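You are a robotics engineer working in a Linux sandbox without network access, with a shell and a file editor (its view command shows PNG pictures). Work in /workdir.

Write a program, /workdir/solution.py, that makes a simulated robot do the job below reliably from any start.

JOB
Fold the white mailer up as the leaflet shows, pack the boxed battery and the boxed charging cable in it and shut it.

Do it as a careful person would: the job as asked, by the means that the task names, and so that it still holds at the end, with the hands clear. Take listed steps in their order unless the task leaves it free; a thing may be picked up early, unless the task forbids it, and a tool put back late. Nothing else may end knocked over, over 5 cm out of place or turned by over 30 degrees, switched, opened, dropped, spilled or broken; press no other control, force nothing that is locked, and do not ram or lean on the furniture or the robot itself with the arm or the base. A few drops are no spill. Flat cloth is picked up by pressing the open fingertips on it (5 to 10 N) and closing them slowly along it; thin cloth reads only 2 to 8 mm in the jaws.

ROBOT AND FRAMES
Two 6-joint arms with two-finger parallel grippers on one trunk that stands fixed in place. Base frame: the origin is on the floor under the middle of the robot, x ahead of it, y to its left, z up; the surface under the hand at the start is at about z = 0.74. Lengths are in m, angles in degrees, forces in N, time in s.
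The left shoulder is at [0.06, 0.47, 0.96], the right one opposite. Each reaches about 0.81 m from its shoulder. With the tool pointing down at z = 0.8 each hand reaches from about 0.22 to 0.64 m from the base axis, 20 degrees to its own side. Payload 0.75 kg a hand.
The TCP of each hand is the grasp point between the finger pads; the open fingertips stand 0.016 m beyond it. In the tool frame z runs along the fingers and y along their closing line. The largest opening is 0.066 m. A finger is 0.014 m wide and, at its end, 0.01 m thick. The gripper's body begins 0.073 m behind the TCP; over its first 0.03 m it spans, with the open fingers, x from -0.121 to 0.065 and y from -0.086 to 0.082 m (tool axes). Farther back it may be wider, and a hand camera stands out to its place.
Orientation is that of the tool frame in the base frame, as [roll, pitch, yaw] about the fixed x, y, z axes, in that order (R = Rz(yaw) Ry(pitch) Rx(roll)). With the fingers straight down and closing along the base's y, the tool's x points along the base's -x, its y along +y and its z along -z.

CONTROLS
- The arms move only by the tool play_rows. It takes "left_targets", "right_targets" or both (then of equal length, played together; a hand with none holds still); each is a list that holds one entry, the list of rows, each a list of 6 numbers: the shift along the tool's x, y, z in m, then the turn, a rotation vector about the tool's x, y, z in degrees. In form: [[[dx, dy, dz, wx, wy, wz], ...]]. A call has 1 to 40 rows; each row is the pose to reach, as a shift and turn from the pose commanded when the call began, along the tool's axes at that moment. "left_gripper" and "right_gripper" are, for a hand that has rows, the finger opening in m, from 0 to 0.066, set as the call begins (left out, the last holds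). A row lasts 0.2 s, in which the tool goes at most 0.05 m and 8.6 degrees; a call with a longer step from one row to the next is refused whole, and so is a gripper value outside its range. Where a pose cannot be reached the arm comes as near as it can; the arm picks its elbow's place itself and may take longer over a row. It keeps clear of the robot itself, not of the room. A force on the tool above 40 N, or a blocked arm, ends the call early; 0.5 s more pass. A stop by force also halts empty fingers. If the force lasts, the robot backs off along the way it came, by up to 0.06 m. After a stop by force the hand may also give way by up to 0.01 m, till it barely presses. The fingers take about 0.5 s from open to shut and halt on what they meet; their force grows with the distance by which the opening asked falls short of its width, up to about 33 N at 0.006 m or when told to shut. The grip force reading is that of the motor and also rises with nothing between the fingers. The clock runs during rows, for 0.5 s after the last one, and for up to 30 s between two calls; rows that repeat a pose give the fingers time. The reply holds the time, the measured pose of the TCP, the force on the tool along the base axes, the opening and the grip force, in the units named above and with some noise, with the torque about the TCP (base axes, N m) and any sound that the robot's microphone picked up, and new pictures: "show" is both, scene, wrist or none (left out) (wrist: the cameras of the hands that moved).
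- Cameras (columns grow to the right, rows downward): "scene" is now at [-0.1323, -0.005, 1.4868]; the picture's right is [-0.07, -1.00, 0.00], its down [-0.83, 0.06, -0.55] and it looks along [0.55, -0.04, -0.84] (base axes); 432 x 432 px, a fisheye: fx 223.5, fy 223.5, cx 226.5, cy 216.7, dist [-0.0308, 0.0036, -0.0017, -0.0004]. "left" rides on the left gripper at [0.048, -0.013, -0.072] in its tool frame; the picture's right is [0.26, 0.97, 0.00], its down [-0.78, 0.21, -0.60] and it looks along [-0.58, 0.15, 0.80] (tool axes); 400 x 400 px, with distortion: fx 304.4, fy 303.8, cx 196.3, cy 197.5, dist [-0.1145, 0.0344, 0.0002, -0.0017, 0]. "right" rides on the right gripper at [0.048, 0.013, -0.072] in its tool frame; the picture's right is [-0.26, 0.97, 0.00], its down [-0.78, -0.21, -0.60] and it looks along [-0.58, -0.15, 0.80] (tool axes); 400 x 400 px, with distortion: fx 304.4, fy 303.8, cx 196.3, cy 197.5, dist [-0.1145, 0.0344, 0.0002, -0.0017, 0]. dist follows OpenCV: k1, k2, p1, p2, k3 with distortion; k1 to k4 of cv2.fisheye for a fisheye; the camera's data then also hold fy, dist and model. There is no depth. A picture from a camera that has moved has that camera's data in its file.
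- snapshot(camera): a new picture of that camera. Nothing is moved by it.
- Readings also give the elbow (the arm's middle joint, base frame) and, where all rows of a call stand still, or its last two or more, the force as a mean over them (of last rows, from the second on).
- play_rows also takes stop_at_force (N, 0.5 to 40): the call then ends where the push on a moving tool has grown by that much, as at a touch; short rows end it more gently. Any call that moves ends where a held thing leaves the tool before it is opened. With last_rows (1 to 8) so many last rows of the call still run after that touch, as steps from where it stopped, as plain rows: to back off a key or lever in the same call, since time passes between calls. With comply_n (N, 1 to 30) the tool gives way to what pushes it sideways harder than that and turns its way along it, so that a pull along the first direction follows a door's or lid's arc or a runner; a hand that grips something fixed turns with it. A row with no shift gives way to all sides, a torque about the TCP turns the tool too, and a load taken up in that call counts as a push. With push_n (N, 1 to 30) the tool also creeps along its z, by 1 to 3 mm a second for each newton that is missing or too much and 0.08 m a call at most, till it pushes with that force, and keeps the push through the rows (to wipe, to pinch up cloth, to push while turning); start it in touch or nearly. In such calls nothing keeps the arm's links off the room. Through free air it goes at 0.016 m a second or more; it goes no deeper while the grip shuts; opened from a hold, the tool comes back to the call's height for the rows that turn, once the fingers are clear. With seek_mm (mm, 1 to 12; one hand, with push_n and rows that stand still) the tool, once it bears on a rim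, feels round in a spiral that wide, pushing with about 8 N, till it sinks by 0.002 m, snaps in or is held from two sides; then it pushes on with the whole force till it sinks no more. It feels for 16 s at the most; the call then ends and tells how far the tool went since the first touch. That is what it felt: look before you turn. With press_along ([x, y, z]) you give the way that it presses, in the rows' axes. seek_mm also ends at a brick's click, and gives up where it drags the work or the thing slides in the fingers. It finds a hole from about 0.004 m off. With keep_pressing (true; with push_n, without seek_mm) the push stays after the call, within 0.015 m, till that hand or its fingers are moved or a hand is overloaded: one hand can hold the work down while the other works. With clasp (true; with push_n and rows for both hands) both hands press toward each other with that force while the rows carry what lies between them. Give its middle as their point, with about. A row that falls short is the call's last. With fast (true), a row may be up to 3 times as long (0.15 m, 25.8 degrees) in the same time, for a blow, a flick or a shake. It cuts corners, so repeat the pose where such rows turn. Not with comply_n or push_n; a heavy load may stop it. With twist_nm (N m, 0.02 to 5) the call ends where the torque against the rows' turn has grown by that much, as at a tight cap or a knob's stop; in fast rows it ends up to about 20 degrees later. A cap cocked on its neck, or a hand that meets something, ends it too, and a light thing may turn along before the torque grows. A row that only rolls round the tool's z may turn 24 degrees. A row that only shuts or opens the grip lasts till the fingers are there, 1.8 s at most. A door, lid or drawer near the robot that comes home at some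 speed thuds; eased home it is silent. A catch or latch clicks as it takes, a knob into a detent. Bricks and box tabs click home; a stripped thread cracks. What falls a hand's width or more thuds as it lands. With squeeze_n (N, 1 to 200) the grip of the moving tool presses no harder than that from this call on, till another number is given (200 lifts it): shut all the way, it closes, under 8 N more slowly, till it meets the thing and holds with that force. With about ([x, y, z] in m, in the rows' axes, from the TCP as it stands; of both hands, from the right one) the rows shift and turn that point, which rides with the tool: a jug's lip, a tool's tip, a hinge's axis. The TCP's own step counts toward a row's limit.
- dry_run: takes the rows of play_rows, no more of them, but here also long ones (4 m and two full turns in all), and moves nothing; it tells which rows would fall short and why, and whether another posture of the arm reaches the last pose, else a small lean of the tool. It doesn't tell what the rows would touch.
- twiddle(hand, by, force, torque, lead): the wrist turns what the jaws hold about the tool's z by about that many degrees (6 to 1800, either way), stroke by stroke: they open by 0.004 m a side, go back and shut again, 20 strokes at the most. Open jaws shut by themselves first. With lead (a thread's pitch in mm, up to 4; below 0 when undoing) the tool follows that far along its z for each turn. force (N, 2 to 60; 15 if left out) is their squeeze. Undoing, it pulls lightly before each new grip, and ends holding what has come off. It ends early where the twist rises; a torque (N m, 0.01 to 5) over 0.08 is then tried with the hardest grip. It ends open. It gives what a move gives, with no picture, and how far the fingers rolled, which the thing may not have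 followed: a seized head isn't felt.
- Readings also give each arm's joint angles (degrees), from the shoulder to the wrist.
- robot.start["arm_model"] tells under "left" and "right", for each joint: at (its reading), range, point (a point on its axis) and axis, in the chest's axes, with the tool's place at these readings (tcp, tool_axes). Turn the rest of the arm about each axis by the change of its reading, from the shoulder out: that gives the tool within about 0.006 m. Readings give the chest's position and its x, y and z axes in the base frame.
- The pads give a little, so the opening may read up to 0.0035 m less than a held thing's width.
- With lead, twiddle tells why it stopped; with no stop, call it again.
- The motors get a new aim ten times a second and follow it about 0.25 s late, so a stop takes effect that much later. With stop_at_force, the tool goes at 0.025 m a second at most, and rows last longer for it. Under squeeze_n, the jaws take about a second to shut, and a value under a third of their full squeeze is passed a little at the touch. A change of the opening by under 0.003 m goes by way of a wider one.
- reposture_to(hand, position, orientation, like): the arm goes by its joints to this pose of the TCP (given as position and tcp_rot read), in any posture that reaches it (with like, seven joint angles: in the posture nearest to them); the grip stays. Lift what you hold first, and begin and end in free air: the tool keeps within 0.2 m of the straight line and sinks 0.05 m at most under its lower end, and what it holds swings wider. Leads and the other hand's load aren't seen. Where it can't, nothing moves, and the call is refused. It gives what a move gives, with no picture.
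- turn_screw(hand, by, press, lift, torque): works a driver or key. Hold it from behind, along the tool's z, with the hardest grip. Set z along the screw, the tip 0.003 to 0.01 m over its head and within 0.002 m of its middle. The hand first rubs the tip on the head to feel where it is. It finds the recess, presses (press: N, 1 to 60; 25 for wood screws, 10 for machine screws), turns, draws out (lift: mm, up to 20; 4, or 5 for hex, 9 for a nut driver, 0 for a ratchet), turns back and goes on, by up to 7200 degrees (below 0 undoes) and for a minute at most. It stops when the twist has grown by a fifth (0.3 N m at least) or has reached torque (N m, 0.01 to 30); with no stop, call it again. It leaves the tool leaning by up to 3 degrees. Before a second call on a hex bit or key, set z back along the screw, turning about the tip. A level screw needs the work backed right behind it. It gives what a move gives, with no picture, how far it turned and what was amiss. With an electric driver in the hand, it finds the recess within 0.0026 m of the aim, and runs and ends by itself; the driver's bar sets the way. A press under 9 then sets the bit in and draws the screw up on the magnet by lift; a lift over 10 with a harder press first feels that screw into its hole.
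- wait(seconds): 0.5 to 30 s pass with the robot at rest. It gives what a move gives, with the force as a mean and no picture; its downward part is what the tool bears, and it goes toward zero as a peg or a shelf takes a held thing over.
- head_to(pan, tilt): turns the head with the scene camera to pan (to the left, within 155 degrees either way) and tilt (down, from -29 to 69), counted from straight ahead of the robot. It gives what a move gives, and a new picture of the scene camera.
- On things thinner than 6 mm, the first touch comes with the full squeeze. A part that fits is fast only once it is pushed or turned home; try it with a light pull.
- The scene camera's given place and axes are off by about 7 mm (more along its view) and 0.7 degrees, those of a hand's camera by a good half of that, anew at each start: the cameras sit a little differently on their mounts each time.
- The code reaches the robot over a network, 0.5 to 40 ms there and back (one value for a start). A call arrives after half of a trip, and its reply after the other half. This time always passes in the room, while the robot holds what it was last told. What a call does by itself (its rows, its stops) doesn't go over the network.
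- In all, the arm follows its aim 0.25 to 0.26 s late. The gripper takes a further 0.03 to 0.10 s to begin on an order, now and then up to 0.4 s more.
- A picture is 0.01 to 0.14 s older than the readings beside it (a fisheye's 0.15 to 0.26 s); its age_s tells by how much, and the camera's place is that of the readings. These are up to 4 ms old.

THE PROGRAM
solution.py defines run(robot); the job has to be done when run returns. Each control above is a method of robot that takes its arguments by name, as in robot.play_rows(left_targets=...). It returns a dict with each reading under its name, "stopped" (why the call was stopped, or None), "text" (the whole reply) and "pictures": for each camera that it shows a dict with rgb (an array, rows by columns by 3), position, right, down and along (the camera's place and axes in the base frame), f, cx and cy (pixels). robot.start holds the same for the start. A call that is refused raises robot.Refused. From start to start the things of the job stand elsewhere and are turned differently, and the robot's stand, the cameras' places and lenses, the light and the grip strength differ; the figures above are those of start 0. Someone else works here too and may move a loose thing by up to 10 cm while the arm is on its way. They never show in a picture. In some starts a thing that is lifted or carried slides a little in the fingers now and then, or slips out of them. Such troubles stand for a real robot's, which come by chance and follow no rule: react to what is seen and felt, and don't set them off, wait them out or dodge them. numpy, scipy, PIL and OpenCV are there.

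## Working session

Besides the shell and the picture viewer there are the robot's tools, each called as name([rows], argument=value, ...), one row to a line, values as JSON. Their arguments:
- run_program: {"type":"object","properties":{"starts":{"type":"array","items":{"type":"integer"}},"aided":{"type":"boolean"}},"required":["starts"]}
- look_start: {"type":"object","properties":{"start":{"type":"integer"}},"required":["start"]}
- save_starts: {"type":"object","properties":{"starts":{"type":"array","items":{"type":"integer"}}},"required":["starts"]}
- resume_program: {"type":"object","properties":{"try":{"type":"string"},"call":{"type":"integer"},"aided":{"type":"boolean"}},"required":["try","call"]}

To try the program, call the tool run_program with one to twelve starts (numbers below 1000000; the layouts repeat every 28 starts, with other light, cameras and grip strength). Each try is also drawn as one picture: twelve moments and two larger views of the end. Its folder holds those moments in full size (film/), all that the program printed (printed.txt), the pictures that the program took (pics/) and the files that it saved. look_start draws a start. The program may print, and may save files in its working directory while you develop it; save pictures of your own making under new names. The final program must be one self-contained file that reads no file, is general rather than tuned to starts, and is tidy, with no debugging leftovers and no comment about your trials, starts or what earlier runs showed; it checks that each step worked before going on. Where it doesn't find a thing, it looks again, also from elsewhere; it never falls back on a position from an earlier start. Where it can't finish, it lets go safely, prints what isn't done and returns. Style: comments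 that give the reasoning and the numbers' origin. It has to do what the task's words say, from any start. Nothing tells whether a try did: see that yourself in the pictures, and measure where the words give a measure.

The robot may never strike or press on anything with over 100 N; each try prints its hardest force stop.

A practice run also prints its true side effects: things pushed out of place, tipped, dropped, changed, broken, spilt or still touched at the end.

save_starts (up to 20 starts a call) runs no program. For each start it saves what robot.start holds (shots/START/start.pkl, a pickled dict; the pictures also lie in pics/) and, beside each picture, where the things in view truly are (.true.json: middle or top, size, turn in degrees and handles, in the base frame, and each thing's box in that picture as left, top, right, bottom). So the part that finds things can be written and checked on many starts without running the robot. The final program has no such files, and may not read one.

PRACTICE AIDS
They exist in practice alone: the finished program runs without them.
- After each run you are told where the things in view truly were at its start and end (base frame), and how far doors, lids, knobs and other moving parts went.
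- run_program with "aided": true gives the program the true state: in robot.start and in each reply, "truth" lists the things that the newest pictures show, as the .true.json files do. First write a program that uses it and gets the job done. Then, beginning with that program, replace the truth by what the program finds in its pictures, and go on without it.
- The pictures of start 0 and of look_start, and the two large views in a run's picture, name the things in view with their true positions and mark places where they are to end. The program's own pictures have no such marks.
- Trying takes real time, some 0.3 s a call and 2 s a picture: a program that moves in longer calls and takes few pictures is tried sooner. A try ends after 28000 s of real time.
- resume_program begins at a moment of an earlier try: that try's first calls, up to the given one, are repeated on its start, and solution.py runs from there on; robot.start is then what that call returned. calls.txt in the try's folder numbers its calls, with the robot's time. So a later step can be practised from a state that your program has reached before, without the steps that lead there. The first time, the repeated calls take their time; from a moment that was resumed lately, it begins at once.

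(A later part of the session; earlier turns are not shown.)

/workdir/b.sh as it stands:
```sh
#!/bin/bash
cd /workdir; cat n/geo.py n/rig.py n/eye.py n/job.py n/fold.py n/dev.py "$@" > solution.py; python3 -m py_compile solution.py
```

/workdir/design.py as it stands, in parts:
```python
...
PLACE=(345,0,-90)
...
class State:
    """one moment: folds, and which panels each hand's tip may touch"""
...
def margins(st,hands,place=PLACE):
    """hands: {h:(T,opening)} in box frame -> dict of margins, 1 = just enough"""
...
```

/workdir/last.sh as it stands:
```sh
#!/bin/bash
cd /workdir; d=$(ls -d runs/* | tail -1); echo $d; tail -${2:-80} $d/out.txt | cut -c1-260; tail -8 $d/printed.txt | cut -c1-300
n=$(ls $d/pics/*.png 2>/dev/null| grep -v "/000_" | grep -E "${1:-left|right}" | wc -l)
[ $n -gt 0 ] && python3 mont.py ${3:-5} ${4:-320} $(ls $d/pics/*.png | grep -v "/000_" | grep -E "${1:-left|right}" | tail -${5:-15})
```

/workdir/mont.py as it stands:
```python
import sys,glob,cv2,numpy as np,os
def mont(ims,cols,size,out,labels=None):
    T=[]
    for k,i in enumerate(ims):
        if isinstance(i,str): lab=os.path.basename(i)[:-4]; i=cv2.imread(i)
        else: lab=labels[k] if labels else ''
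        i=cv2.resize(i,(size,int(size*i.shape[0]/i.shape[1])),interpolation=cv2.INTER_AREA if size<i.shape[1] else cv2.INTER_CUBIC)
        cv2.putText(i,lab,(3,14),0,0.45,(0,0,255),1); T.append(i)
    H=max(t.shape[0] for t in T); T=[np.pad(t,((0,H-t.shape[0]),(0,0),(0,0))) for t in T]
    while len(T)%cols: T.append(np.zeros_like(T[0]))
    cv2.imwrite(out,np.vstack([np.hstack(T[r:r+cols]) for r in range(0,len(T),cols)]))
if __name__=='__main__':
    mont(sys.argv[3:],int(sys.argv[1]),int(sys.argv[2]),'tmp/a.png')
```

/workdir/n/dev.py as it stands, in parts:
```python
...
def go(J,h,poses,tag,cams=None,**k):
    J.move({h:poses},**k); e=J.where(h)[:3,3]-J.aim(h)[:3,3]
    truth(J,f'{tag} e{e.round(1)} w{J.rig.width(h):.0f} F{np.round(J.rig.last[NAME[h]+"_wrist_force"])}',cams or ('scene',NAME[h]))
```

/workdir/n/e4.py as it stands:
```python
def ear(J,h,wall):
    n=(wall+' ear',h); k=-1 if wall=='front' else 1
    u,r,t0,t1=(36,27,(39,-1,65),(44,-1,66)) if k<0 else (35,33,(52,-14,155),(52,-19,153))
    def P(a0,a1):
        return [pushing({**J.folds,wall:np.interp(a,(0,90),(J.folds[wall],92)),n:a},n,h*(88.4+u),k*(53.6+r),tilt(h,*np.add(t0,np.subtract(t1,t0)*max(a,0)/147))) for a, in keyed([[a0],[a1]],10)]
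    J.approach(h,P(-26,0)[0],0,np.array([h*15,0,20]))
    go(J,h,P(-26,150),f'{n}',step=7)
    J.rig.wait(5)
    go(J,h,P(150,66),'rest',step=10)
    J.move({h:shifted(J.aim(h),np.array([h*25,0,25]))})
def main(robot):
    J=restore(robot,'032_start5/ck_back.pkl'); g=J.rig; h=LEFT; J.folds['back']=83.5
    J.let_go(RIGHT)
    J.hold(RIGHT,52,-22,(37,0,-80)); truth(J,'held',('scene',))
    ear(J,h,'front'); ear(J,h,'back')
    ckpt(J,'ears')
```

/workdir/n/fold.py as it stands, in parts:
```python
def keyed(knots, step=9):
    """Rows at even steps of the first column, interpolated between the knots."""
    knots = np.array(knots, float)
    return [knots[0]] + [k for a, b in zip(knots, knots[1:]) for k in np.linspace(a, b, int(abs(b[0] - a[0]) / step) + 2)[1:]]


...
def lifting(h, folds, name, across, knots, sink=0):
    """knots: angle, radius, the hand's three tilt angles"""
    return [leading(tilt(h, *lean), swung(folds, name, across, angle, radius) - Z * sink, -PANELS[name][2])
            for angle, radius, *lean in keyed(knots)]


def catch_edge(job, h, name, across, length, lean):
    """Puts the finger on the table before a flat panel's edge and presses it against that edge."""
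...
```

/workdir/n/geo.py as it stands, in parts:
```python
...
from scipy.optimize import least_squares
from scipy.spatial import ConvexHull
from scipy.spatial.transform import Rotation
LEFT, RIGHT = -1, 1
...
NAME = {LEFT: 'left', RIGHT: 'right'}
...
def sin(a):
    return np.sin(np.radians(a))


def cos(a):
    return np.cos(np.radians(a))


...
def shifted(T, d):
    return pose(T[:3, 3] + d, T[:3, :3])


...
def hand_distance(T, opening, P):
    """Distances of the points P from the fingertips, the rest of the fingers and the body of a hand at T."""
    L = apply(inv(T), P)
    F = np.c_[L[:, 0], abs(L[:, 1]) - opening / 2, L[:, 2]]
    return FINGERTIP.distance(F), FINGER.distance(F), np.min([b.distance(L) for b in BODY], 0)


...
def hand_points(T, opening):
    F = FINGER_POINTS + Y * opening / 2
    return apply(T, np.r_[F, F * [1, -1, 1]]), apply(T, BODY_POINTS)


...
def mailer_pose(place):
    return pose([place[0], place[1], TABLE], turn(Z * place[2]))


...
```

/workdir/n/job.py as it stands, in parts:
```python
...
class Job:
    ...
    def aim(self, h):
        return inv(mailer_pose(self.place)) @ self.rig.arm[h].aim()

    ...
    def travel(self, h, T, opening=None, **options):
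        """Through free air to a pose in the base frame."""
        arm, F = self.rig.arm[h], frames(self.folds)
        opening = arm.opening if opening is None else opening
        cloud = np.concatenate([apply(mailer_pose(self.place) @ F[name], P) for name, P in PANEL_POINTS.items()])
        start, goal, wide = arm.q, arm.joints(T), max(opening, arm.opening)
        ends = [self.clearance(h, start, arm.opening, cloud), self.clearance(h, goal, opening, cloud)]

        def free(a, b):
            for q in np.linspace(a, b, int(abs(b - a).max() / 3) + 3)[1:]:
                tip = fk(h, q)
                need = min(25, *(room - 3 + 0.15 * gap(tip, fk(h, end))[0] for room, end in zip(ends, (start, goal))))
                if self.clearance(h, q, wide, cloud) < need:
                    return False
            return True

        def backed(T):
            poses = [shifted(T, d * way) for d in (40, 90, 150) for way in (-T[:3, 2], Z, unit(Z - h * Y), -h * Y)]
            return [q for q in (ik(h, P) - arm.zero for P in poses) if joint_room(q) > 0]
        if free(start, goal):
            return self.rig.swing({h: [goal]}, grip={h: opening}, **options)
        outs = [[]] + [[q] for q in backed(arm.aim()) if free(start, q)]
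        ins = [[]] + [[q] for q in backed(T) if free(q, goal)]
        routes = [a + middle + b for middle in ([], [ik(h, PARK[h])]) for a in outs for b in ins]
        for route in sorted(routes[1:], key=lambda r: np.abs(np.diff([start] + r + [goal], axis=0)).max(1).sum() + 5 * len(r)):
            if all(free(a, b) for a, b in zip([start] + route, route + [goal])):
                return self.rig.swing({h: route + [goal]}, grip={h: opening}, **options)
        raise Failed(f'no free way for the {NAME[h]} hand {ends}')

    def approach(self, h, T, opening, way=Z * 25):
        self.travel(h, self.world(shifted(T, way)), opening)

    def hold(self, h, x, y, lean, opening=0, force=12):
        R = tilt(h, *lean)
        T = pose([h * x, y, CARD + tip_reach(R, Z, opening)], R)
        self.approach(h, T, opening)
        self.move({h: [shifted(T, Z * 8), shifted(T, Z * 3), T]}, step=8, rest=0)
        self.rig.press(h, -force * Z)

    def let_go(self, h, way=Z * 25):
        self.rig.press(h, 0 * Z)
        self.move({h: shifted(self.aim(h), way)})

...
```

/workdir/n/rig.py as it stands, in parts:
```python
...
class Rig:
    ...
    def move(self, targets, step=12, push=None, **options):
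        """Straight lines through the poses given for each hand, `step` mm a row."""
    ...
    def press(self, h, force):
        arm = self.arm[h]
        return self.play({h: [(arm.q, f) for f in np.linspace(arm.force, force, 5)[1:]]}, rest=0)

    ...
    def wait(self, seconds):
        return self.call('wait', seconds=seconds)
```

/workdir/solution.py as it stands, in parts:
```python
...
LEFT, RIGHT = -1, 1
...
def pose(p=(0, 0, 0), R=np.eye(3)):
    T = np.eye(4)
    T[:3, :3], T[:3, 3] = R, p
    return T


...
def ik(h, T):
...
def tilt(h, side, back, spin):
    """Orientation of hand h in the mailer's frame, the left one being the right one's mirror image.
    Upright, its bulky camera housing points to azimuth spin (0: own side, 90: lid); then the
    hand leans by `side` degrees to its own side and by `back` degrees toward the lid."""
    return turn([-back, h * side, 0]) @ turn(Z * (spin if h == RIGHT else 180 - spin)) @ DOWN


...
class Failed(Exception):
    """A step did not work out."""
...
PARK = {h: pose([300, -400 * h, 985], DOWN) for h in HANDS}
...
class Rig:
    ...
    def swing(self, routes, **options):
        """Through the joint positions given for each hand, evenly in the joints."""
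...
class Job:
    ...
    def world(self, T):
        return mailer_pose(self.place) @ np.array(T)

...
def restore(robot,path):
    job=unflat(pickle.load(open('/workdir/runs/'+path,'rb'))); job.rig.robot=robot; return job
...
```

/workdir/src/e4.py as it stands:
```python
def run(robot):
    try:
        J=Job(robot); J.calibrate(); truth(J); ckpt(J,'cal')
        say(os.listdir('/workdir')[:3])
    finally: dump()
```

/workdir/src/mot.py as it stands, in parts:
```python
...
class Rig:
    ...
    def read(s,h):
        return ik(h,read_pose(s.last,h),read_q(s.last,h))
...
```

```bash
cd /workdir; export OMP_NUM_THREADS=1; cat > tmp/t1.py <<'E'
exec(open('solution.py').read())
np.set_printoptions(precision=1,suppress=True,linewidth=200)
J=restore(None,'032_start5/ck_back.pkl'); h=RIGHT
for lean in ((37,0,-80),(37,8,-80),(20,0,-90),(10,0,-90),(45,0,-80)):
  for dz in (0,25,60,110,170):
    T=J.world(pose([52,-22,6+dz],tilt(h,*lean))); print(lean,dz,ik(h,T)-J.rig.arm[h].zero)
E
python3 tmp/t1.py
```

```text
(37, 0, -80) 0 [ 49.3  35.6 110.6  74.6  23.2 146.4]
(37, 0, -80) 25 [ 49.3  31.7 111.   68.1  24.2 153.8]
(37, 0, -80) 60 [ 49.3  26.6 111.   59.2  26.2 163.8]
(37, 0, -80) 110 [ 49.3  20.1 109.6  48.3  30.6 176.5]
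(37, 0, -80) 170 [  49.3   13.7  105.9   38.5   37.6 -171.3]
(37, 8, -80) 0 [ 46.6  38.1 105.3  64.   32.6 157.2]
(37, 8, -80) 25 [ 46.6  34.4 105.8  60.1  34.  162.2]
(37, 8, -80) 60 [ 46.6  29.6 105.8  54.7  36.4 169. ]
(37, 8, -80) 110 [ 46.6  23.4 104.5  47.8  40.8 178.2]
(37, 8, -80) 170 [  46.6   17.2  100.9   41.1   47.4 -172. ]
(20, 0, -90) 0 [  54.6   36.   100.4   22.8   27.9 -149.2]
(20, 0, -90) 25 [  54.6   32.7  100.4   20.6   30.9 -146.7]
(20, 0, -90) 60 [  54.6   28.4   99.7   18.    35.5 -143.5]
(20, 0, -90) 110 [  54.6   23.1   97.4   15.2   42.6 -139.7]
(20, 0, -90) 170 [  54.6   18.2   92.5   12.8   52.  -136. ]
(10, 0, -90) 0 [  57.5   38.6   92.4    6.3   38.6 -132.1]
(10, 0, -90) 25 [  57.5   35.6   92.3    5.8   41.8 -131.4]
(10, 0, -90) 60 [  57.5   31.7   91.4    5.1   46.5 -130.5]
(10, 0, -90) 110 [  57.5   27.    88.7    4.4   53.8 -129.3]
(10, 0, -90) 170 [  57.5   22.9   83.3    3.8   63.3 -128. ]
(45, 0, -80) 0 [ 46.8  37.2 113.7  94.8  29.1 124.5]
(45, 0, -80) 25 [ 46.8  33.1 114.5  89.4  28.8 130.9]
(45, 0, -80) 60 [ 46.8  27.6 114.9  81.2  29.  140.5]
(45, 0, -80) 110 [ 46.8  20.4 114.2  69.   30.7 155. ]
(45, 0, -80) 170 [ 46.8  13.1 111.2  56.   35.  171. ]
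```

```bash
cd /workdir; python3 - <<'E'
s=open('n/job.py').read()
a=s.index('        if free(start, goal):'); b=s.index('    def approach')
s=s[:a]+'''        nodes = np.array([start, goal] + backed(arm.aim()) + backed(T)
                         + [ik(h, PARK[h]) * [1, 1, 1, 1, 1, 0] + [0, 0, 0, 0, 0, a] for a in (-140, -45, 50, 140)])
        cost, checked = abs((nodes[:, None] - nodes) * [3, 3, 3, 1, 1, 0.7]).max(2) + 10, set()
        while True:
            length, before = dijkstra(cost, indices=0, return_predecessors=True)
            if np.isinf(length[1]):
                raise Failed(f'no free way for the {NAME[h]} hand')
            route = [1]
            while route[0]:
                route.insert(0, before[route[0]])
            for a, b in zip(route, route[1:]):
                if (a, b) not in checked and not free(nodes[a], nodes[b]):
                    cost[a, b] = cost[b, a] = np.inf
                    break
                checked.add((a, b))
            else:
                return self.rig.swing({h: list(nodes[route[1:]])}, grip={h: opening}, **options)

'''+s[b:]
open('n/job.py','w').write(s)
s=open('n/geo.py').read()
s=s.replace("from scipy.spatial import ConvexHull","from scipy.sparse.csgraph import dijkstra\nfrom scipy.spatial import ConvexHull")
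open('n/geo.py','w').write(s)
E
sed -i 's/(37,0,-80)/(38,3,-80)/' n/e4.py; ./b.sh n/e4.py
cat > tmp/fake.py <<'E'
# offline: run main() against a robot that does exactly what is asked (finds planning errors)
import sys,time
src=open('/workdir/solution.py').read(); exec(src)
np.set_printoptions(precision=1,suppress=True,linewidth=200)
say=lambda *a:print(*a)
def truth(*a,**k): return {}
def ckpt(*a): pass
def fcall(self,name,**args):
    self.n=getattr(self,'n',0)+1
    return {**self.last,'stopped':None}
Rig.call=fcall
Rig.read_joints=lambda self,h:self.arm[h].q
t=time.time(); main(None); print('ok',round(time.time()-t,1),'s')
E
OMP_NUM_THREADS=1 python3 tmp/fake.py
```

```text
ok 7.3 s
```

resume_program(try="runs/032_start5", call=100, aided=true)

```text
start 5: the program ran to its end; ended at 286 s after 25 calls; force stops 0; side effects: spares box is still touched; picture: runs/044_start5/film.png
truly, at the start (base frame, m): white mailer middle [0.304, -0.008, 0.741], turned -81.0 degrees; boxed battery middle [0.323, -0.343, 0.748], turned 127.0 degrees; white mailer inside top [0.308, -0.008, 0.742], turned -81.0 degrees; boxed charging cable middle [0.296, 0.302, 0.749], turned 161.0 degrees; white mailer right outer wall middle [0.321, -0.127, 0.741], turned to -0.0 degrees (shut 90.0, open 0.0); white mailer right wall top middle [0.326, -0.158, 0.741], turned to 0.0 degrees (shut 90.0, open 0.0); white mailer right inner wall middle [0.331, -0.188, 0.741], turned to 0.0 degrees (shut 90.0, open 0.0); white mailer right back ear middle [0.4, -0.107, 0.741], turned to 0.0 degrees (shut 90.0, open 0.0); white mailer right front ear middle [0.24, -0.131, 0.741], turned to -0.0 degrees (shut 90.0, open 0.0); white mailer back wall middle [0.385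, 0.004, 0.741], turned to -0.0 degrees (shut 90.0, open 0.0); white mailer front wall middle [0.222, -0.02, 0.741], turned to 0.0 degrees (shut 90.0, open 0.0); white mailer right lid wing middle [0.483, -0.087, 0.741], turned to 0.0 degrees (shut 90.0, open 0.0); white mailer left back ear middle [0.367, 0.114, 0.741], turned to 0.0 degrees (shut 90.0, open 0.0); white mailer left outer wall middle [0.286, 0.111, 0.741], turned to -0.0 degrees (shut 90.0, open 0.0); white mailer left wall top middle [0.281, 0.141, 0.741], turned to 0.0 degrees (shut 90.0, open 0.0); white mailer left inner wall middle [0.277, 0.172, 0.741], turned to 0.0 degrees (shut 90.0, open 0.0)
truly, at the end (base frame, m): white mailer middle [0.34, 0.005, 0.741], turned -87.0 degrees; boxed battery middle [0.323, -0.343, 0.748], turned 127.0 degrees; white mailer inside top [0.344, 0.005, 0.742], turned -87.0 degrees; boxed charging cable middle [0.296, 0.302, 0.749], turned 161.0 degrees; white mailer right outer wall middle [0.346, -0.115, 0.741], turned to 0.0 degrees (shut 90.0, open 0.0); white mailer right front ear middle [0.281, -0.11, 0.766], turned to -8.5 degrees (shut 90.0, open 0.0); white mailer left wall top middle [0.332, 0.156, 0.741], turned to 0.6 degrees (shut 90.0, open 0.0); white mailer left back ear middle [0.368, 0.099, 0.77], turned to 81.0 degrees (shut 90.0, open 0.0); white mailer left inner wall middle [0.331, 0.187, 0.741], turned to -0.1 degrees (shut 90.0, open 0.0); white mailer left outer wall middle [0.334, 0.125, 0.741], turned to -0.0 degrees (shut 90.0, open 0.0); white mailer front wall middle [0.279, 0.002, 0.768], turned to 73.6 degrees (shut 90.0, open 0.0); white mailer left lid wing middle [0.396, 0.112, 0.852], turned to 0.1 degrees (shut 90.0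, open 0.0); white mailer left front ear middle [0.295, 0.1, 0.773], turned to 68.8 degrees (shut 90.0, open 0.0); white mailer right back ear middle [0.405, -0.103, 0.768], turned to -9.8 degrees (shut 90.0, open 0.0); white mailer back wall middle [0.396, 0.008, 0.77], turned to 85.7 degrees (shut 90.0, open 0.0); white mailer right inner wall middle [0.349, -0.177, 0.741], turned to -0.7 degrees (shut 90.0, open 0.0)
truly, parts that move: white mailer right outer wall turns from 90 (shut) to 0 (open) degrees: -0 at the start, -0.2 to -0 on the way, 0 at the end; white mailer right wall top turns from 90 (shut) to 0 (open) degrees: 0 at the start, 0 to 1 on the way, 0.6 at the end; white mailer right inner wall turns from 90 (shut) to 0 (open) degrees: 0 at the start, -0.8 to 0 on the way, -0.7 at the end; white mailer right back ear turns from 90 (shut) to 0 (open) degrees: 0 at the start, -9.9 to 0 on the way, -9.8 at the end; white mailer right front ear turns from 90 (shut) to 0 (open) degrees: -0 at the start, -8.5 to -0 on the way, -8.5 at the end; white mailer back wall turns from 90 (shut) to 0 (open) degrees: -0 at the start, -0 to 90.6 on the way, 85.7 at the end; white mailer front wall turns from 90 (shut) to 0 (open) degrees: 0 at the start, 0 to 86.3 on the way, 73.6 at the end; white mailer right lid wing turns from 90 (shut) to 0 (open) degrees: 0 at the start, 0 to 0.2 on the way, 0.2 at the end
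```

```bash
cd /workdir; ./last.sh left 40 5 300 5
```

```text
runs/044_start5
T 107 held moved [ 1.8 -0.3  0.1] front=86 back=83 Lbe=-5 Rfe=-8 Rbe=-10
T 111 ('front ear', -1) e[-1.1  0.6 -0.4] w0 F[-6. 10.  7.] moved [ 0.4 -0.4 -0.1] front=77 Lfe=140
T 115 rest e[-0.4 -0.3  0.2] w0 F[  8.  -9. -10.] moved [ 0. -0.  0.] Lfe=82
T 120 ('back ear', -1) e[-2.3 -0.3 -1. ] w0 F[-7. 10.  7.] moved [-0.2  0.   0. ] back=91 Lbe=138
T 124 rest e[-0.5 -0.2  0.5] w0 F[  7.  -9. -11.] moved [-0. -0. -0.] front=74 back=86 Lfe=69 Lbe=81
CKPT ears call 125 t 285.9
```

```bash
cd /workdir; cat > n/e5.py <<'E'
def straddle(h,x,z,lean,opening,y=-6):
    R=tilt(h,lean,-3,-90)
    return pose([h*(x-opening/2*cos(lean)),y,z+opening/2*sin(lean)],R)
def lead(h,x,z,lean,opening,y=-8):
    R=tilt(h,lean,-3,-90); d=opening/2+10
    return pose([h*(x+d*cos(lean)),y,z-d*sin(lean)],R)
def polar(a,r): return 90.7+r*cos(a),0.9+r*sin(a)
def main(robot):
    J=restore(robot,'034_start5/ck_ears.pkl'); g=J.rig; h=LEFT; n=('inner',h)
    J.let_go(RIGHT); J.hold(RIGHT,52,-22,(38,3,-80)); truth(J,'held',('scene',))
    s=catch_edge(J,h,n,-8,56.4,(-8,-8,-90))
    L=lambda *k:lifting(h,J.folds,n,-8,k,s); J.folds[('top',h)]=J.folds[('outer',h)]=0
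    go(J,h,L((0,50,-8,-8,-90),(25,50,4,-6,-90),(62,45,8,-3,-90)),'62',step=5)
    A=lambda *k:[lead(h,*polar(a,r),l,0) for a,r,l in keyed(k)]
    go(J,h,A((25,91,9),(60,91,13),(114,90,17))[1:],'up',step=8)
    g.wait(4)
    go(J,h,A((114,90,17),(56,92,13))[1:]+[lead(h,160,85,13,0)],'back',step=12)
    J.move({h:lead(h,165,120,13,0)}); J.move({h:straddle(h,175,112,17,66)},grip={h:66})
    go(J,h,[straddle(h,158,45,17,66)],'round',step=10)
    ckpt(J,'round')
    O=lambda *k:[straddle(h,*polar(a,r),l,66) for a,r,l in keyed(k)]
    go(J,h,O((36,70,17),(94,68,20)),'stop',step=6)
    ckpt(J,'stop')
    go(J,h,[straddle(h,82,65,18,66)],'s1',step=2,push={h:J.world(pose())[:3,:3]@[-h*5,0,-4]},rest=2)
    go(J,h,[straddle(h,80,61,10,66)],'s2',step=2,push={h:J.world(pose())[:3,:3]@[-h*7,0,-10]},rest=2)
    go(J,h,[straddle(h,79,60,0,66)],'s3',step=2,push={h:J.world(pose())[:3,:3]@[-h*5,0,-18]},rest=2)
    go(J,h,[straddle(h,79,60,0,66)],'s4',step=2,push={h:J.world(pose())[:3,:3]@[-h*2,0,-24]},rest=2)
    ckpt(J,'stroke')
E
./b.sh n/e5.py; OMP_NUM_THREADS=1 python3 tmp/fake.py
```

```text
catch ('inner', -1) 5.0 [ 7.  -0.  -5.1]
HANDS 146 8
HANDS 147 8
ok 7.0 s
```

resume_program(try="runs/034_start5", call=124, aided=true)

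```text
start 5: the program ran to its end; ended at 354 s after 42 calls; force stops 1, the hardest at 41 N; side effects: spares box is still touched; spares box left roll is still touched; spares box left inner is still touched; picture: runs/045_start5/film.png
truly, at the start (base frame, m): white mailer middle [0.304, -0.008, 0.741], turned -81.0 degrees; boxed battery middle [0.323, -0.343, 0.748], turned 127.0 degrees; white mailer inside top [0.308, -0.008, 0.742], turned -81.0 degrees; boxed charging cable middle [0.296, 0.302, 0.749], turned 161.0 degrees; white mailer right outer wall middle [0.321, -0.127, 0.741], turned to -0.0 degrees (shut 90.0, open 0.0); white mailer right wall top middle [0.326, -0.158, 0.741], turned to 0.0 degrees (shut 90.0, open 0.0); white mailer right inner wall middle [0.331, -0.188, 0.741], turned to 0.0 degrees (shut 90.0, open 0.0); white mailer right back ear middle [0.4, -0.107, 0.741], turned to 0.0 degrees (shut 90.0, open 0.0); white mailer right front ear middle [0.24, -0.131, 0.741], turned to -0.0 degrees (shut 90.0, open 0.0); white mailer back wall middle [0.385, 0.004, 0.741], turned to -0.0 degrees (shut 90.0, open 0.0); white mailer front wall middle [0.222, -0.02, 0.741], turned to 0.0 degrees (shut 90.0, open 0.0); white mailer right lid wing middle [0.483, -0.087, 0.741], turned to 0.0 degrees (shut 90.0, open 0.0); white mailer left back ear middle [0.367, 0.114, 0.741], turned to 0.0 degrees (shut 90.0, open 0.0); white mailer left outer wall middle [0.286, 0.111, 0.741], turned to -0.0 degrees (shut 90.0, open 0.0); white mailer left wall top middle [0.281, 0.141, 0.741], turned to 0.0 degrees (shut 90.0, open 0.0); white mailer left inner wall middle [0.277, 0.172, 0.741], turned to 0.0 degrees (shut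 90.0, open 0.0)
truly, at the end (base frame, m): white mailer middle [0.338, 0.004, 0.741], turned -87.0 degrees; boxed battery middle [0.323, -0.343, 0.748], turned 127.0 degrees; white mailer inside top [0.342, 0.004, 0.742], turned -87.0 degrees; boxed charging cable middle [0.296, 0.302, 0.749], turned 161.0 degrees; white mailer left inner wall middle [0.335, 0.055, 0.797], turned to 43.3 degrees (shut 90.0, open 0.0); white mailer left wall top middle [0.333, 0.085, 0.8], turned to 47.5 degrees (shut 90.0, open 0.0); white mailer right outer wall middle [0.346, -0.116, 0.741], turned to 0.0 degrees (shut 90.0, open 0.0); white mailer right front ear middle [0.279, -0.112, 0.766], turned to -8.4 degrees (shut 90.0, open 0.0); white mailer left front ear middle [0.291, 0.08, 0.774], turned to 114.4 degrees (shut 90.0, open 0.0); white mailer left outer wall middle [0.333, 0.091, 0.77], turned to 97.3 degrees (shut 90.0, open 0.0); white mailer front wall middle [0.275, 0.0, 0.768], turned to 70.9 degrees (shut 90.0, open 0.0); white mailer back wall middle [0.401, 0.008, 0.768], turned to 70.5 degrees (shut 90.0, open 0.0); white mailer lid middle [0.428, 0.009, 0.845], turned to 0.0 degrees (shut 90.0, open 0.0); white mailer right inner wall middle [0.349, -0.178, 0.741], turned to -0.6 degrees (shut 90.0, open 0.0); white mailer right lid wing middle [0.435, -0.095, 0.846], turned to 0.2 degrees (shut 90.0, open 0.0); white mailer tuck flap middle [0.454, 0.011, 0.919], turned to -0.0 degrees (shut 90.0, open 0.0)
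truly, parts that move: white mailer right outer wall turns from 90 (shut) to 0 (open) degrees: -0 at the start, -0 to -0 on the way, 0 at the end; white mailer right wall top turns from 90 (shut) to 0 (open) degrees: 0 at the start, 0 to 0.6 on the way, 0.6 at the end; white mailer right inner wall turns from 90 (shut) to 0 (open) degrees: 0 at the start, -0.6 to 0 on the way, -0.6 at the end; white mailer right back ear turns from 90 (shut) to 0 (open) degrees: 0 at the start, -9.8 to 0 on the way, -9.8 at the end; white mailer right front ear turns from 90 (shut) to 0 (open) degrees: -0 at the start, -8.5 to -0 on the way, -8.4 at the end; white mailer back wall turns from 90 (shut) to 0 (open) degrees: -0 at the start, -0 to 85.6 on the way, 70.5 at the end; white mailer front wall turns from 90 (shut) to 0 (open) degrees: 0 at the start, 0 to 86.1 on the way, 70.9 at the end; white mailer right lid wing turns from 90 (shut) to 0 (open) degrees: 0 at the start, 0 to 0.2 on the way, 0.2 at the end
```

```bash
cd /workdir; ./last.sh left 40 5 300 10
```

```text
runs/045_start5
T 131 held moved [-1.6 -0.4  0.5] front=86 back=86 Lfe=74 Lbe=75 Rfe=-8
catch ('inner', -1) 3.2 [ 1.1  0.8 -2. ]
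T 136 pass1 moved [-0.1 -0.  -0. ] Lt=14 Li=23
T 138 pass2 moved [-0.1 -0.   0. ] Lt=-0 Li=7
T 141 62 e[-1.   0.9  3. ] w0 F[-8. 10.  4.] moved [-0.1 -0.2  0. ] Lt=13 Li=49
T 144 up e[ 0.8 -0.4  0.5] w0 F[-10.  13.   4.] moved [0.1 0.1 0. ] front=78 back=79 Lfe=88 Lbe=88 Lo=84 Li=58
T 148 back e[ 1.1 -1.1  0.7] w0 F[  9. -11.  -6.] moved [-0.1 -0.  -0. ] Lfe=75 Lbe=76 Lo=45 Lt=1 Li=32
T 153 round e[0.1 0.1 1.4] w66 F[-6.  7.  5.] moved [-0. -0. -0.] 
CKPT round call 153 t 343.1
T 156 stop e[-1.3 -0.6  0.8] w66 F[-7. 12.  4.] moved [-0. -0. -0.] front=76 back=77 Lfe=89 Lbe=89 Lo=89 Lt=2 Li=33 Rbe=-10
CKPT stop call 156 t 347.2
T 159 s1 e[ 6.  -2.9  1. ] w66 F[-6. 14.  6.] moved [0.1 0.  0. ] Lfe=116 Lo=96 Lt=11 Li=51
T 162 s2 e[11.8 -3.3  2.8] w66 F[-1. 10. 13.] moved [-0.  -0.2  0.1] front=74 back=73 Lfe=130 Lo=103 Lt=16 Li=53
HANDS 163 8
T 165 s3 e[ 8.8 -3.1  1.1] w65 F[-3. 14. 27.] moved [ 0. -0. -0.] front=72 back=71 Lfe=120 Lo=99 Lt=48 Li=44
HANDS 166 8
call 166 ['stopped in row 3 (left hand): the force on the tool passed its limit at 41 N (the readings are from after the stop); the commanded pose is now the measured one']
J,h,[straddle(h,79,60,0,66)],'s4',step=2,push={h:J.world(pose())[:3,:3]@[-h*2,0,-24]},rest=2)
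    ~~^^^^^^^^^^^^^^^^^^^^^^^^^^^^^^^^^^^^^^^^^^^^^^^^^^^^^^^^^^^^^^^^^^^^^^^^^^^^^^^^^^^^^^^^^^^^^^
  File "solution.py", line 780, in go
    J.move({h:poses},**k); e=J.where(h)[:3,3]-J.aim(h)[:3,3]
    ~~~~~~^^^^^^^^^^^^^^^
  File "solution.py", line 599, in move
    return self.rig.move({h: self.world(T) for h, T in targets.items()}, **options)
           ~~~~~~~~~~~~~^^^^^^^^^^^^^^^^^^^^^^^^^^^^^^^^^^^^^^^^^^^^^^^^^^^^^^^^^^^
  File "solution.py", line 369, in move
    return self.play(paths, **options)
           ~~~~~~~~~^^^^^^^^^^^^^^^^^^
  File "solution.py", line 353, in play
    raise Failed(reply['stopped'])
<run_path>.Failed: stopped in row 3 (left hand): the force on the tool passed its limit at 41 N (the readings are from after the stop); the commanded pose is now the measured one
```

```bash
cd /workdir; export OMP_NUM_THREADS=1; cat > tmp/d11.py <<'E'
exec(open('design.py').read())
def straddle(h,x,z,lean,opening,y=-6):
    R=tilt(h,lean,-3,-90)
    return pose([h*(x-opening/2*cos(lean)),y,z+opening/2*sin(lean)],R),opening
base={'front':90,'back':88}
for k in ('front ear','back ear','outer','top','inner'): base[k,RIGHT]=90
flat={'front':90,'back':86}
W=[straddle(LEFT,84,70,20,66),straddle(LEFT,76,60,0,66),straddle(LEFT,91,50,15,44),straddle(LEFT,91,15,0,20)]
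for f in (flat,base):
  S=State(f,{RIGHT:['front']+([('front ear',RIGHT)] if f is flat else [])})
  for x,z,l in ((60,35,15),(60,35,30),(65,38,25),(50,38,15),(45,38,25),(40,40,35)):
    A=pose([x,-53.6,z],tilt(RIGHT,l,0,0)),2
    m=margins(S,{RIGHT:(A[0],30)}); PA=np.concatenate(hand_points(*A))
    hs=[min(min(d.min() for d in hand_distance(T,w,PA)),min(d.min() for d in hand_distance(*A,np.concatenate(hand_points(T,w))))) for T,w in W]
    print(x,z,l,np.round(hs),' '.join(f'{k}={v:.1f}' for k,v in sorted(m.items(),key=lambda a:a[1])[:4] if '*' not in k),ik(RIGHT,mailer_pose(PLACE)@A[0]))
E
python3 tmp/d11.py
```

```text
60 35 15 [ 32. -11.  27.  12.] rq=2.3 rbody:('wing', 1)=2.4 rtable=3.5 rplat=3.5 [ 56.8  30.4 102.6  14.2  35.2 136. ]
60 35 30 [47.  5. 45. 29.] rq=1.0 rtable=2.1 rbody:('wing', 1)=2.4 [ 52.5  28.  113.5  53.1  22.4  95.5]
65 38 25 [44.  3. 41. 28.] rq=1.3 rbody:('wing', 1)=2.4 rtable=2.7 rplat=3.5 [ 53.6  27.4 111.2  36.1  25.2 112.9]
50 38 15 [ 22. -14.  20.   4.] rbody:('wing', 1)=2.4 rq=2.5 rplat=3.5 rtable=3.6 [ 57.6  31.2 100.3  13.5  36.5 137.5]
45 38 25 [ 30. -14.  27.  13.] rq=1.4 rbody:('wing', 1)=2.4 rtable=2.7 rplat=3.5 [ 55.3  29.5 107.1  33.   26.2 117.6]
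40 40 35 [36. -5. 35. 21.] rq=1.0 rtable=1.8 rbody:('wing', 1)=2.3 [ 52.9  29.1 112.7  67.1  22.1  82.7]
60 35 15 [ 32. -11.  27.  12.] rfing:('top', 1)=0.4 rtip:('top', 1)=2.0 rbody:('wing', 1)=2.2 rq=2.3 [ 56.8  30.4 102.6  14.2  35.2 136. ]
60 35 30 [47.  5. 45. 29.] rfing:('inner', 1)=-0.9 rq=1.0 rtip:('inner', 1)=1.5 rtable=2.1 [ 52.5  28.  113.5  53.1  22.4  95.5]
65 38 25 [44.  3. 41. 28.] rfing:('top', 1)=-0.6 rtip:('front ear', 1)=1.1 rq=1.3 rbody:('wing', 1)=2.2 [ 53.6  27.4 111.2  36.1  25.2 112.9]
50 38 15 [ 22. -14.  20.   4.] rfing:('top', 1)=1.8 rbody:('wing', 1)=2.2 rq=2.5 rplat=3.5 [ 57.6  31.2 100.3  13.5  36.5 137.5]
45 38 25 [ 30. -14.  27.  13.] rfing:('top', 1)=1.4 rq=1.4 rbody:('wing', 1)=2.2 rtable=2.7 [ 55.3  29.5 107.1  33.   26.2 117.6]
40 40 35 [36. -5. 35. 21.] rfing:('inner', 1)=0.9 rq=1.0 rtable=1.8 rbody:('wing', 1)=2.1 [ 52.9  29.1 112.7  67.1  22.1  82.7]
```

```bash
cd /workdir; cat > n/e6.py <<'E'
def straddle(h,x,z,lean,opening,y=-4):
    R=tilt(h,lean,-3,-90)
    return pose([h*(x-opening/2*cos(lean)),y,z+opening/2*sin(lean)],R)
def lead(h,x,z,lean,opening,y=-4):
    R=tilt(h,lean,-3,-90); d=opening/2+10
    return pose([h*(x+d*cos(lean)),y,z-d*sin(lean)],R)
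def polar(a,r): return 90.7+r*cos(a),0.9+r*sin(a)
def main(robot):
    J=restore(robot,'045_start5/ck_round.pkl'); g=J.rig; h=LEFT; n=('inner',h)
    J.move({h:straddle(h,178,125,17,66)}); J.move({h:lead(h,185,115,13,0)},grip={h:0})
    J.let_go(RIGHT)
    T=pose([60,-53.6,36],tilt(RIGHT,28,0,0))
    J.approach(RIGHT,shifted(T,-Y*7),36,-T[:3,2]*45); J.move({RIGHT:shifted(T,-Y*7)})
    go(J,RIGHT,[shifted(T,Y*1)],'pinched',('scene','left'),grip={RIGHT:0},squeeze_n=200,rest=5,step=3)
    ckpt(J,'pinched')
    go(J,h,[lead(h,170,40,14,0)],'down',step=10)
    A=lambda *k:[lead(h,*polar(a,r),l,0) for a,r,l in keyed(k)]
    go(J,h,A((30,74,14),(60,70,15),(94,68,8)),'stop',step=6)
    ckpt(J,'stop')
    F=lambda a,b:{h:J.world(pose())[:3,:3]@[-h*a,0,-b]}
    go(J,h,[lead(h,82,66,0,0)],'s1',step=2,push=F(5,4),rest=2)
    go(J,h,[lead(h,79,61,-8,0)],'s2',step=2,push=F(6,9),rest=2)
    go(J,h,[lead(h,78,59,-8,0)],'s3',step=2,push=F(5,16),rest=2)
    go(J,h,[lead(h,78,59,-8,0)],'s4',step=2,push=F(2,21),rest=2)
    ckpt(J,'stroke')
E
./b.sh n/e6.py; OMP_NUM_THREADS=1 python3 tmp/fake.py
```

```text
ok 0.7 s
```

resume_program(try="runs/045_start5", call=153, aided=true)

```text
start 5: the program ran to its end; ended at 371 s after 27 calls; force stops 0; side effects: spares box front is still touched; spares box left roll is still touched; spares box left inner is still touched; picture: runs/046_start5/film.png
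truly, at the start (base frame, m): white mailer middle [0.304, -0.008, 0.741], turned -81.0 degrees; boxed battery middle [0.323, -0.343, 0.748], turned 127.0 degrees; white mailer inside top [0.308, -0.008, 0.742], turned -81.0 degrees; boxed charging cable middle [0.296, 0.302, 0.749], turned 161.0 degrees; white mailer right outer wall middle [0.321, -0.127, 0.741], turned to -0.0 degrees (shut 90.0, open 0.0); white mailer right wall top middle [0.326, -0.158, 0.741], turned to 0.0 degrees (shut 90.0, open 0.0); white mailer right inner wall middle [0.331, -0.188, 0.741], turned to 0.0 degrees (shut 90.0, open 0.0); white mailer right back ear middle [0.4, -0.107, 0.741], turned to 0.0 degrees (shut 90.0, open 0.0); white mailer right front ear middle [0.24, -0.131, 0.741], turned to -0.0 degrees (shut 90.0, open 0.0); white mailer back wall middle [0.385, 0.004, 0.741], turned to -0.0 degrees (shut 90.0, open 0.0); white mailer front wall middle [0.222, -0.02, 0.741], turned to 0.0 degrees (shut 90.0, open 0.0); white mailer right lid wing middle [0.483, -0.087, 0.741], turned to 0.0 degrees (shut 90.0, open 0.0); white mailer left back ear middle [0.367, 0.114, 0.741], turned to 0.0 degrees (shut 90.0, open 0.0); white mailer left outer wall middle [0.286, 0.111, 0.741], turned to -0.0 degrees (shut 90.0, open 0.0); white mailer left wall top middle [0.281, 0.141, 0.741], turned to 0.0 degrees (shut 90.0, open 0.0); white mailer left inner wall middle [0.277, 0.172, 0.741], turned to 0.0 degrees (shut 90.0, open 0.0)
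truly, at the end (base frame, m): white mailer middle [0.338, 0.007, 0.741], turned -85.0 degrees; boxed battery middle [0.323, -0.343, 0.748], turned 127.0 degrees; white mailer inside top [0.342, 0.008, 0.742], turned -85.0 degrees; boxed charging cable middle [0.296, 0.302, 0.749], turned 161.0 degrees; white mailer left wall top middle [0.33, 0.096, 0.8], turned to 63.3 degrees (shut 90.0, open 0.0); white mailer left inner wall middle [0.333, 0.067, 0.794], turned to 41.4 degrees (shut 90.0, open 0.0); white mailer right front ear middle [0.29, -0.109, 0.768], turned to -8.4 degrees (shut 90.0, open 0.0); white mailer left outer wall middle [0.33, 0.098, 0.77], turned to 89.3 degrees (shut 90.0, open 0.0); white mailer front wall middle [0.284, 0.003, 0.77], turned to 89.8 degrees (shut 90.0, open 0.0); white mailer right outer wall middle [0.348, -0.112, 0.741], turned to 0.3 degrees (shut 90.0, open 0.0); white mailer back wall middle [0.398, 0.012, 0.769], turned to 76.6 degrees (shut 90.0, open 0.0); white mailer lid middle [0.417, 0.014, 0.848], turned to -0.0 degrees (shut 90.0, open 0.0); white mailer right inner wall middle [0.353, -0.174, 0.741], turned to -0.6 degrees (shut 90.0, open 0.0); white mailer right lid wing middle [0.425, -0.09, 0.85], turned to 0.2 degrees (shut 90.0, open 0.0); white mailer tuck flap middle [0.435, 0.015, 0.925], turned to -0.0 degrees (shut 90.0, open 0.0); mailer leaflet middle [0.766, 0.013, 0.873], turned -90.0 degrees
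truly, parts that move: white mailer right outer wall turns from 90 (shut) to 0 (open) degrees: -0 at the start, -0 to 0.4 on the way, 0.3 at the end; white mailer right wall top turns from 90 (shut) to 0 (open) degrees: 0 at the start, 0 to 0 on the way, 0 at the end; white mailer right inner wall turns from 90 (shut) to 0 (open) degrees: 0 at the start, -0.6 to 0 on the way, -0.6 at the end; white mailer right back ear turns from 90 (shut) to 0 (open) degrees: 0 at the start, 0 to 0 on the way, 0 at the end; white mailer right front ear turns from 90 (shut) to 0 (open) degrees: -0 at the start, -8.5 to -0 on the way, -8.4 at the end; white mailer back wall turns from 90 (shut) to 0 (open) degrees: -0 at the start, -0 to 85.6 on the way, 76.6 at the end; white mailer front wall turns from 90 (shut) to 0 (open) degrees: 0 at the start, 0 to 89.9 on the way, 89.8 at the end; white mailer right lid wing turns from 90 (shut) to 0 (open) degrees: 0 at the start, 0 to 0.2 on the way, 0.2 at the end
```

```bash
cd /workdir; ./last.sh left 40 5 300 10
```

```text
runs/046_start5
T 162 pinched e[-0.3 -1.2  0.1] w2 F[-7. -9.  5.] moved [-1.1  3.   0.8] front=90 back=77 Lfe=86 Lbe=75 Lo=38 Li=32 Rfe=-8
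CKPT pinched call 162 t 358.5
T 165 down e[-0.4 -0.6  0.6] w0 F[ 3. -1.  6.] moved [ 0.7 -0.   0.1] Lt=1
T 168 stop e[-0.2  0.2  2. ] w0 F[-7. 13.  2.] moved [ 0.6  0.  -0.2] back=76 Lo=88 Lt=3 Li=36
CKPT stop call 168 t 365.5
T 171 s1 e[ 6.8 -4.  -1.4] w0 F[-7. 16.  3.] moved [-0.7  0.6  0.6] Lo=90 Lt=22 Li=59
T 174 s2 e[ 7.  -2.8 -1.8] w0 F[-4. 18. 12.] moved [-0.  -0.   0.1] Lt=60 Li=44
T 177 s3 e[ 6.1 -2.6 -0.1] w0 F[-3. 13. 28.] moved [-0.1  0.  -0. ] Lt=62 Li=42
T 180 s4 e[ 4.8 -2.4 -0.1] w0 F[ 1.  1. 37.] moved [-0.1 -0.   0. ] Lo=89 Lt=63 Li=41
CKPT stroke call 180 t 371.3
```

```bash
cd /workdir
cat > n/e7.py <<'E'
def straddle(h,x,z,lean,opening,y=-4):
    R=tilt(h,lean,-3,-90)
    return pose([h*(x-opening/2*cos(lean)),y,z+opening/2*sin(lean)],R)
def lead(h,x,z,lean,opening,y=-4):
    R=tilt(h,lean,-3,-90); d=opening/2+10
    return pose([h*(x+d*cos(lean)),y,z-d*sin(lean)],R)
def polar(a,r): return 90.7+r*cos(a),0.9+r*sin(a)
def main(robot):
    J=restore(robot,'046_start5/ck_stroke.pkl'); g=J.rig; h=LEFT; n=('inner',h)
    g.press(h,-8*Z); g.wait(4); g.press(h,0*Z)
    go(J,h,[lead(h,95,80,5,0),lead(h,130,95,12,0)],'off',step=8)
    go(J,h,[straddle(h,150,85,20,44),straddle(h,140,62,20,44),straddle(h,112,52,20,44)],'a',step=8,grip={h:44})
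    go(J,h,[straddle(h,91.5,48,16,44)],'b',step=5)
    go(J,h,[straddle(h,91.5,32,8,44)],'c',step=5)
    for w,z,l in ((32,24,4),(20,20,0),(12,18,0)):
        go(J,h,[straddle(h,91.5,z,l,w)],f'w{w}',step=4,grip={h:w})
    go(J,h,[straddle(h,91.5,18,0,6)],f'shut',step=4,grip={h:0},squeeze_n=200,rest=6)
    ckpt(J,'shut')
    go(J,h,[straddle(h,96,18,0,40)],f'open',step=4,grip={h:40},rest=4)
E
./b.sh n/e7.py; OMP_NUM_THREADS=1 python3 tmp/fake.py
```

```text
ok 0.1 s
```

resume_program(try="runs/046_start5", call=180, aided=true)

```text
start 5: the program ran to its end; ended at 387 s after 13 calls; force stops 1, the hardest at 40 N; side effects: spares box front is still touched; spares box left inner is still touched; picture: runs/047_start5/film.png
truly, at the start (base frame, m): white mailer middle [0.304, -0.008, 0.741], turned -81.0 degrees; boxed battery middle [0.323, -0.343, 0.748], turned 127.0 degrees; white mailer inside top [0.308, -0.008, 0.742], turned -81.0 degrees; boxed charging cable middle [0.296, 0.302, 0.749], turned 161.0 degrees; white mailer right outer wall middle [0.321, -0.127, 0.741], turned to -0.0 degrees (shut 90.0, open 0.0); white mailer right wall top middle [0.326, -0.158, 0.741], turned to 0.0 degrees (shut 90.0, open 0.0); white mailer right inner wall middle [0.331, -0.188, 0.741], turned to 0.0 degrees (shut 90.0, open 0.0); white mailer right back ear middle [0.4, -0.107, 0.741], turned to 0.0 degrees (shut 90.0, open 0.0); white mailer right front ear middle [0.24, -0.131, 0.741], turned to -0.0 degrees (shut 90.0, open 0.0); white mailer back wall middle [0.385, 0.004, 0.741], turned to -0.0 degrees (shut 90.0, open 0.0); white mailer front wall middle [0.222, -0.02, 0.741], turned to 0.0 degrees (shut 90.0, open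 0.0); white mailer right lid wing middle [0.483, -0.087, 0.741], turned to 0.0 degrees (shut 90.0, open 0.0); white mailer left back ear middle [0.367, 0.114, 0.741], turned to 0.0 degrees (shut 90.0, open 0.0); white mailer left outer wall middle [0.286, 0.111, 0.741], turned to -0.0 degrees (shut 90.0, open 0.0); white mailer left wall top middle [0.281, 0.141, 0.741], turned to 0.0 degrees (shut 90.0, open 0.0); white mailer left inner wall middle [0.277, 0.172, 0.741], turned to 0.0 degrees (shut 90.0, open 0.0)
truly, at the end (base frame, m): white mailer middle [0.34, 0.007, 0.741], turned -86.0 degrees; boxed battery middle [0.323, -0.343, 0.748], turned 127.0 degrees; white mailer inside top [0.344, 0.007, 0.742], turned -86.0 degrees; boxed charging cable middle [0.296, 0.302, 0.749], turned 161.0 degrees; white mailer left inner wall middle [0.335, 0.073, 0.798], turned to 6.9 degrees (shut 90.0, open 0.0); white mailer left wall top middle [0.333, 0.104, 0.799], turned to 93.8 degrees (shut 90.0, open 0.0); white mailer right front ear middle [0.291, -0.109, 0.768], turned to -8.4 degrees (shut 90.0, open 0.0); white mailer left outer wall middle [0.333, 0.102, 0.77], turned to 81.0 degrees (shut 90.0, open 0.0); white mailer front wall middle [0.287, 0.003, 0.77], turned to 90.3 degrees (shut 90.0, open 0.0); white mailer right outer wall middle [0.348, -0.113, 0.741], turned to 0.1 degrees (shut 90.0, open 0.0); white mailer lid middle [0.402, 0.011, 0.851], turned to -0.0 degrees (shut 90.0, open 0.0); white mailer back wall middle [0.396, 0.011, 0.77], turned to 85.1 degrees (shut 90.0, open 0.0); white mailer right wall top middle [0.35, -0.144, 0.741], turned to 0.5 degrees (shut 90.0, open 0.0); white mailer right inner wall middle [0.352, -0.175, 0.741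], turned to -0.6 degrees (shut 90.0, open 0.0); white mailer right lid wing middle [0.41, -0.093, 0.852], turned to 0.2 degrees (shut 90.0, open 0.0); white mailer tuck flap middle [0.409, 0.012, 0.929], turned to -0.0 degrees (shut 90.0, open 0.0)
truly, parts that move: white mailer right outer wall turns from 90 (shut) to 0 (open) degrees: -0 at the start, -0 to 0.4 on the way, 0.1 at the end; white mailer right wall top turns from 90 (shut) to 0 (open) degrees: 0 at the start, 0 to 0.5 on the way, 0.5 at the end; white mailer right inner wall turns from 90 (shut) to 0 (open) degrees: 0 at the start, -0.6 to 0 on the way, -0.6 at the end; white mailer right back ear turns from 90 (shut) to 0 (open) degrees: 0 at the start, 0 to 0 on the way, 0 at the end; white mailer right front ear turns from 90 (shut) to 0 (open) degrees: -0 at the start, -8.4 to -0 on the way, -8.4 at the end; white mailer back wall turns from 90 (shut) to 0 (open) degrees: -0 at the start, -0 to 85.1 on the way, 85.1 at the end; white mailer front wall turns from 90 (shut) to 0 (open) degrees: 0 at the start, 0 to 90.3 on the way, 90.3 at the end; white mailer right lid wing turns from 90 (shut) to 0 (open) degrees: 0 at the start, 0 to 0.2 on the way, 0.2 at the end
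```

```bash
cd /workdir; ./last.sh left 40 5 300 10
```

```text
runs/047_start5
T 186 off e[ 1.5 -0.6  1.7] w0 F[  9. -13.  -4.] moved [ 1.4 -0.2 -0.6] front=90 back=77 Lfe=87 Lo=50 Lt=35 Li=32 Rfe=-8
T 189 a e[-0.5  0.1  2.8] w44 F[-12.  14.   6.] moved [ 0.4  0.  -0.1] back=76 Lo=52 Lt=62 Li=48
T 192 b e[ 3.1 -0.5 11.5] w44 F[-12.  15.  14.] moved [ 0.  -0.1 -0. ] back=82 Lfe=89 Lo=75 Lt=96 Li=7
call 193 ['stopped in row 5 (left hand): the force on the tool passed its limit at 40 N (the readings are from after the stop); the commanded pose is now the measured one']
 768, in run
    try: main(robot)
         ~~~~^^^^^^^
  File "solution.py", line 795, in main
    go(J,h,[straddle(h,91.5,32,8,44)],'c',step=5)
    ~~^^^^^^^^^^^^^^^^^^^^^^^^^^^^^^^^^^^^^^^^^^^
  File "solution.py", line 780, in go
    J.move({h:poses},**k); e=J.where(h)[:3,3]-J.aim(h)[:3,3]
    ~~~~~~^^^^^^^^^^^^^^^
  File "solution.py", line 599, in move
    return self.rig.move({h: self.world(T) for h, T in targets.items()}, **options)
           ~~~~~~~~~~~~~^^^^^^^^^^^^^^^^^^^^^^^^^^^^^^^^^^^^^^^^^^^^^^^^^^^^^^^^^^^
  File "solution.py", line 369, in move
    return self.play(paths, **options)
           ~~~~~~~~~^^^^^^^^^^^^^^^^^^
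  File "solution.py", line 353, in play
    raise Failed(reply['stopped'])
<run_path>.Failed: stopped in row 5 (left hand): the force on the tool passed its limit at 40 N (the readings are from after the stop); the commanded pose is now the measured one
```

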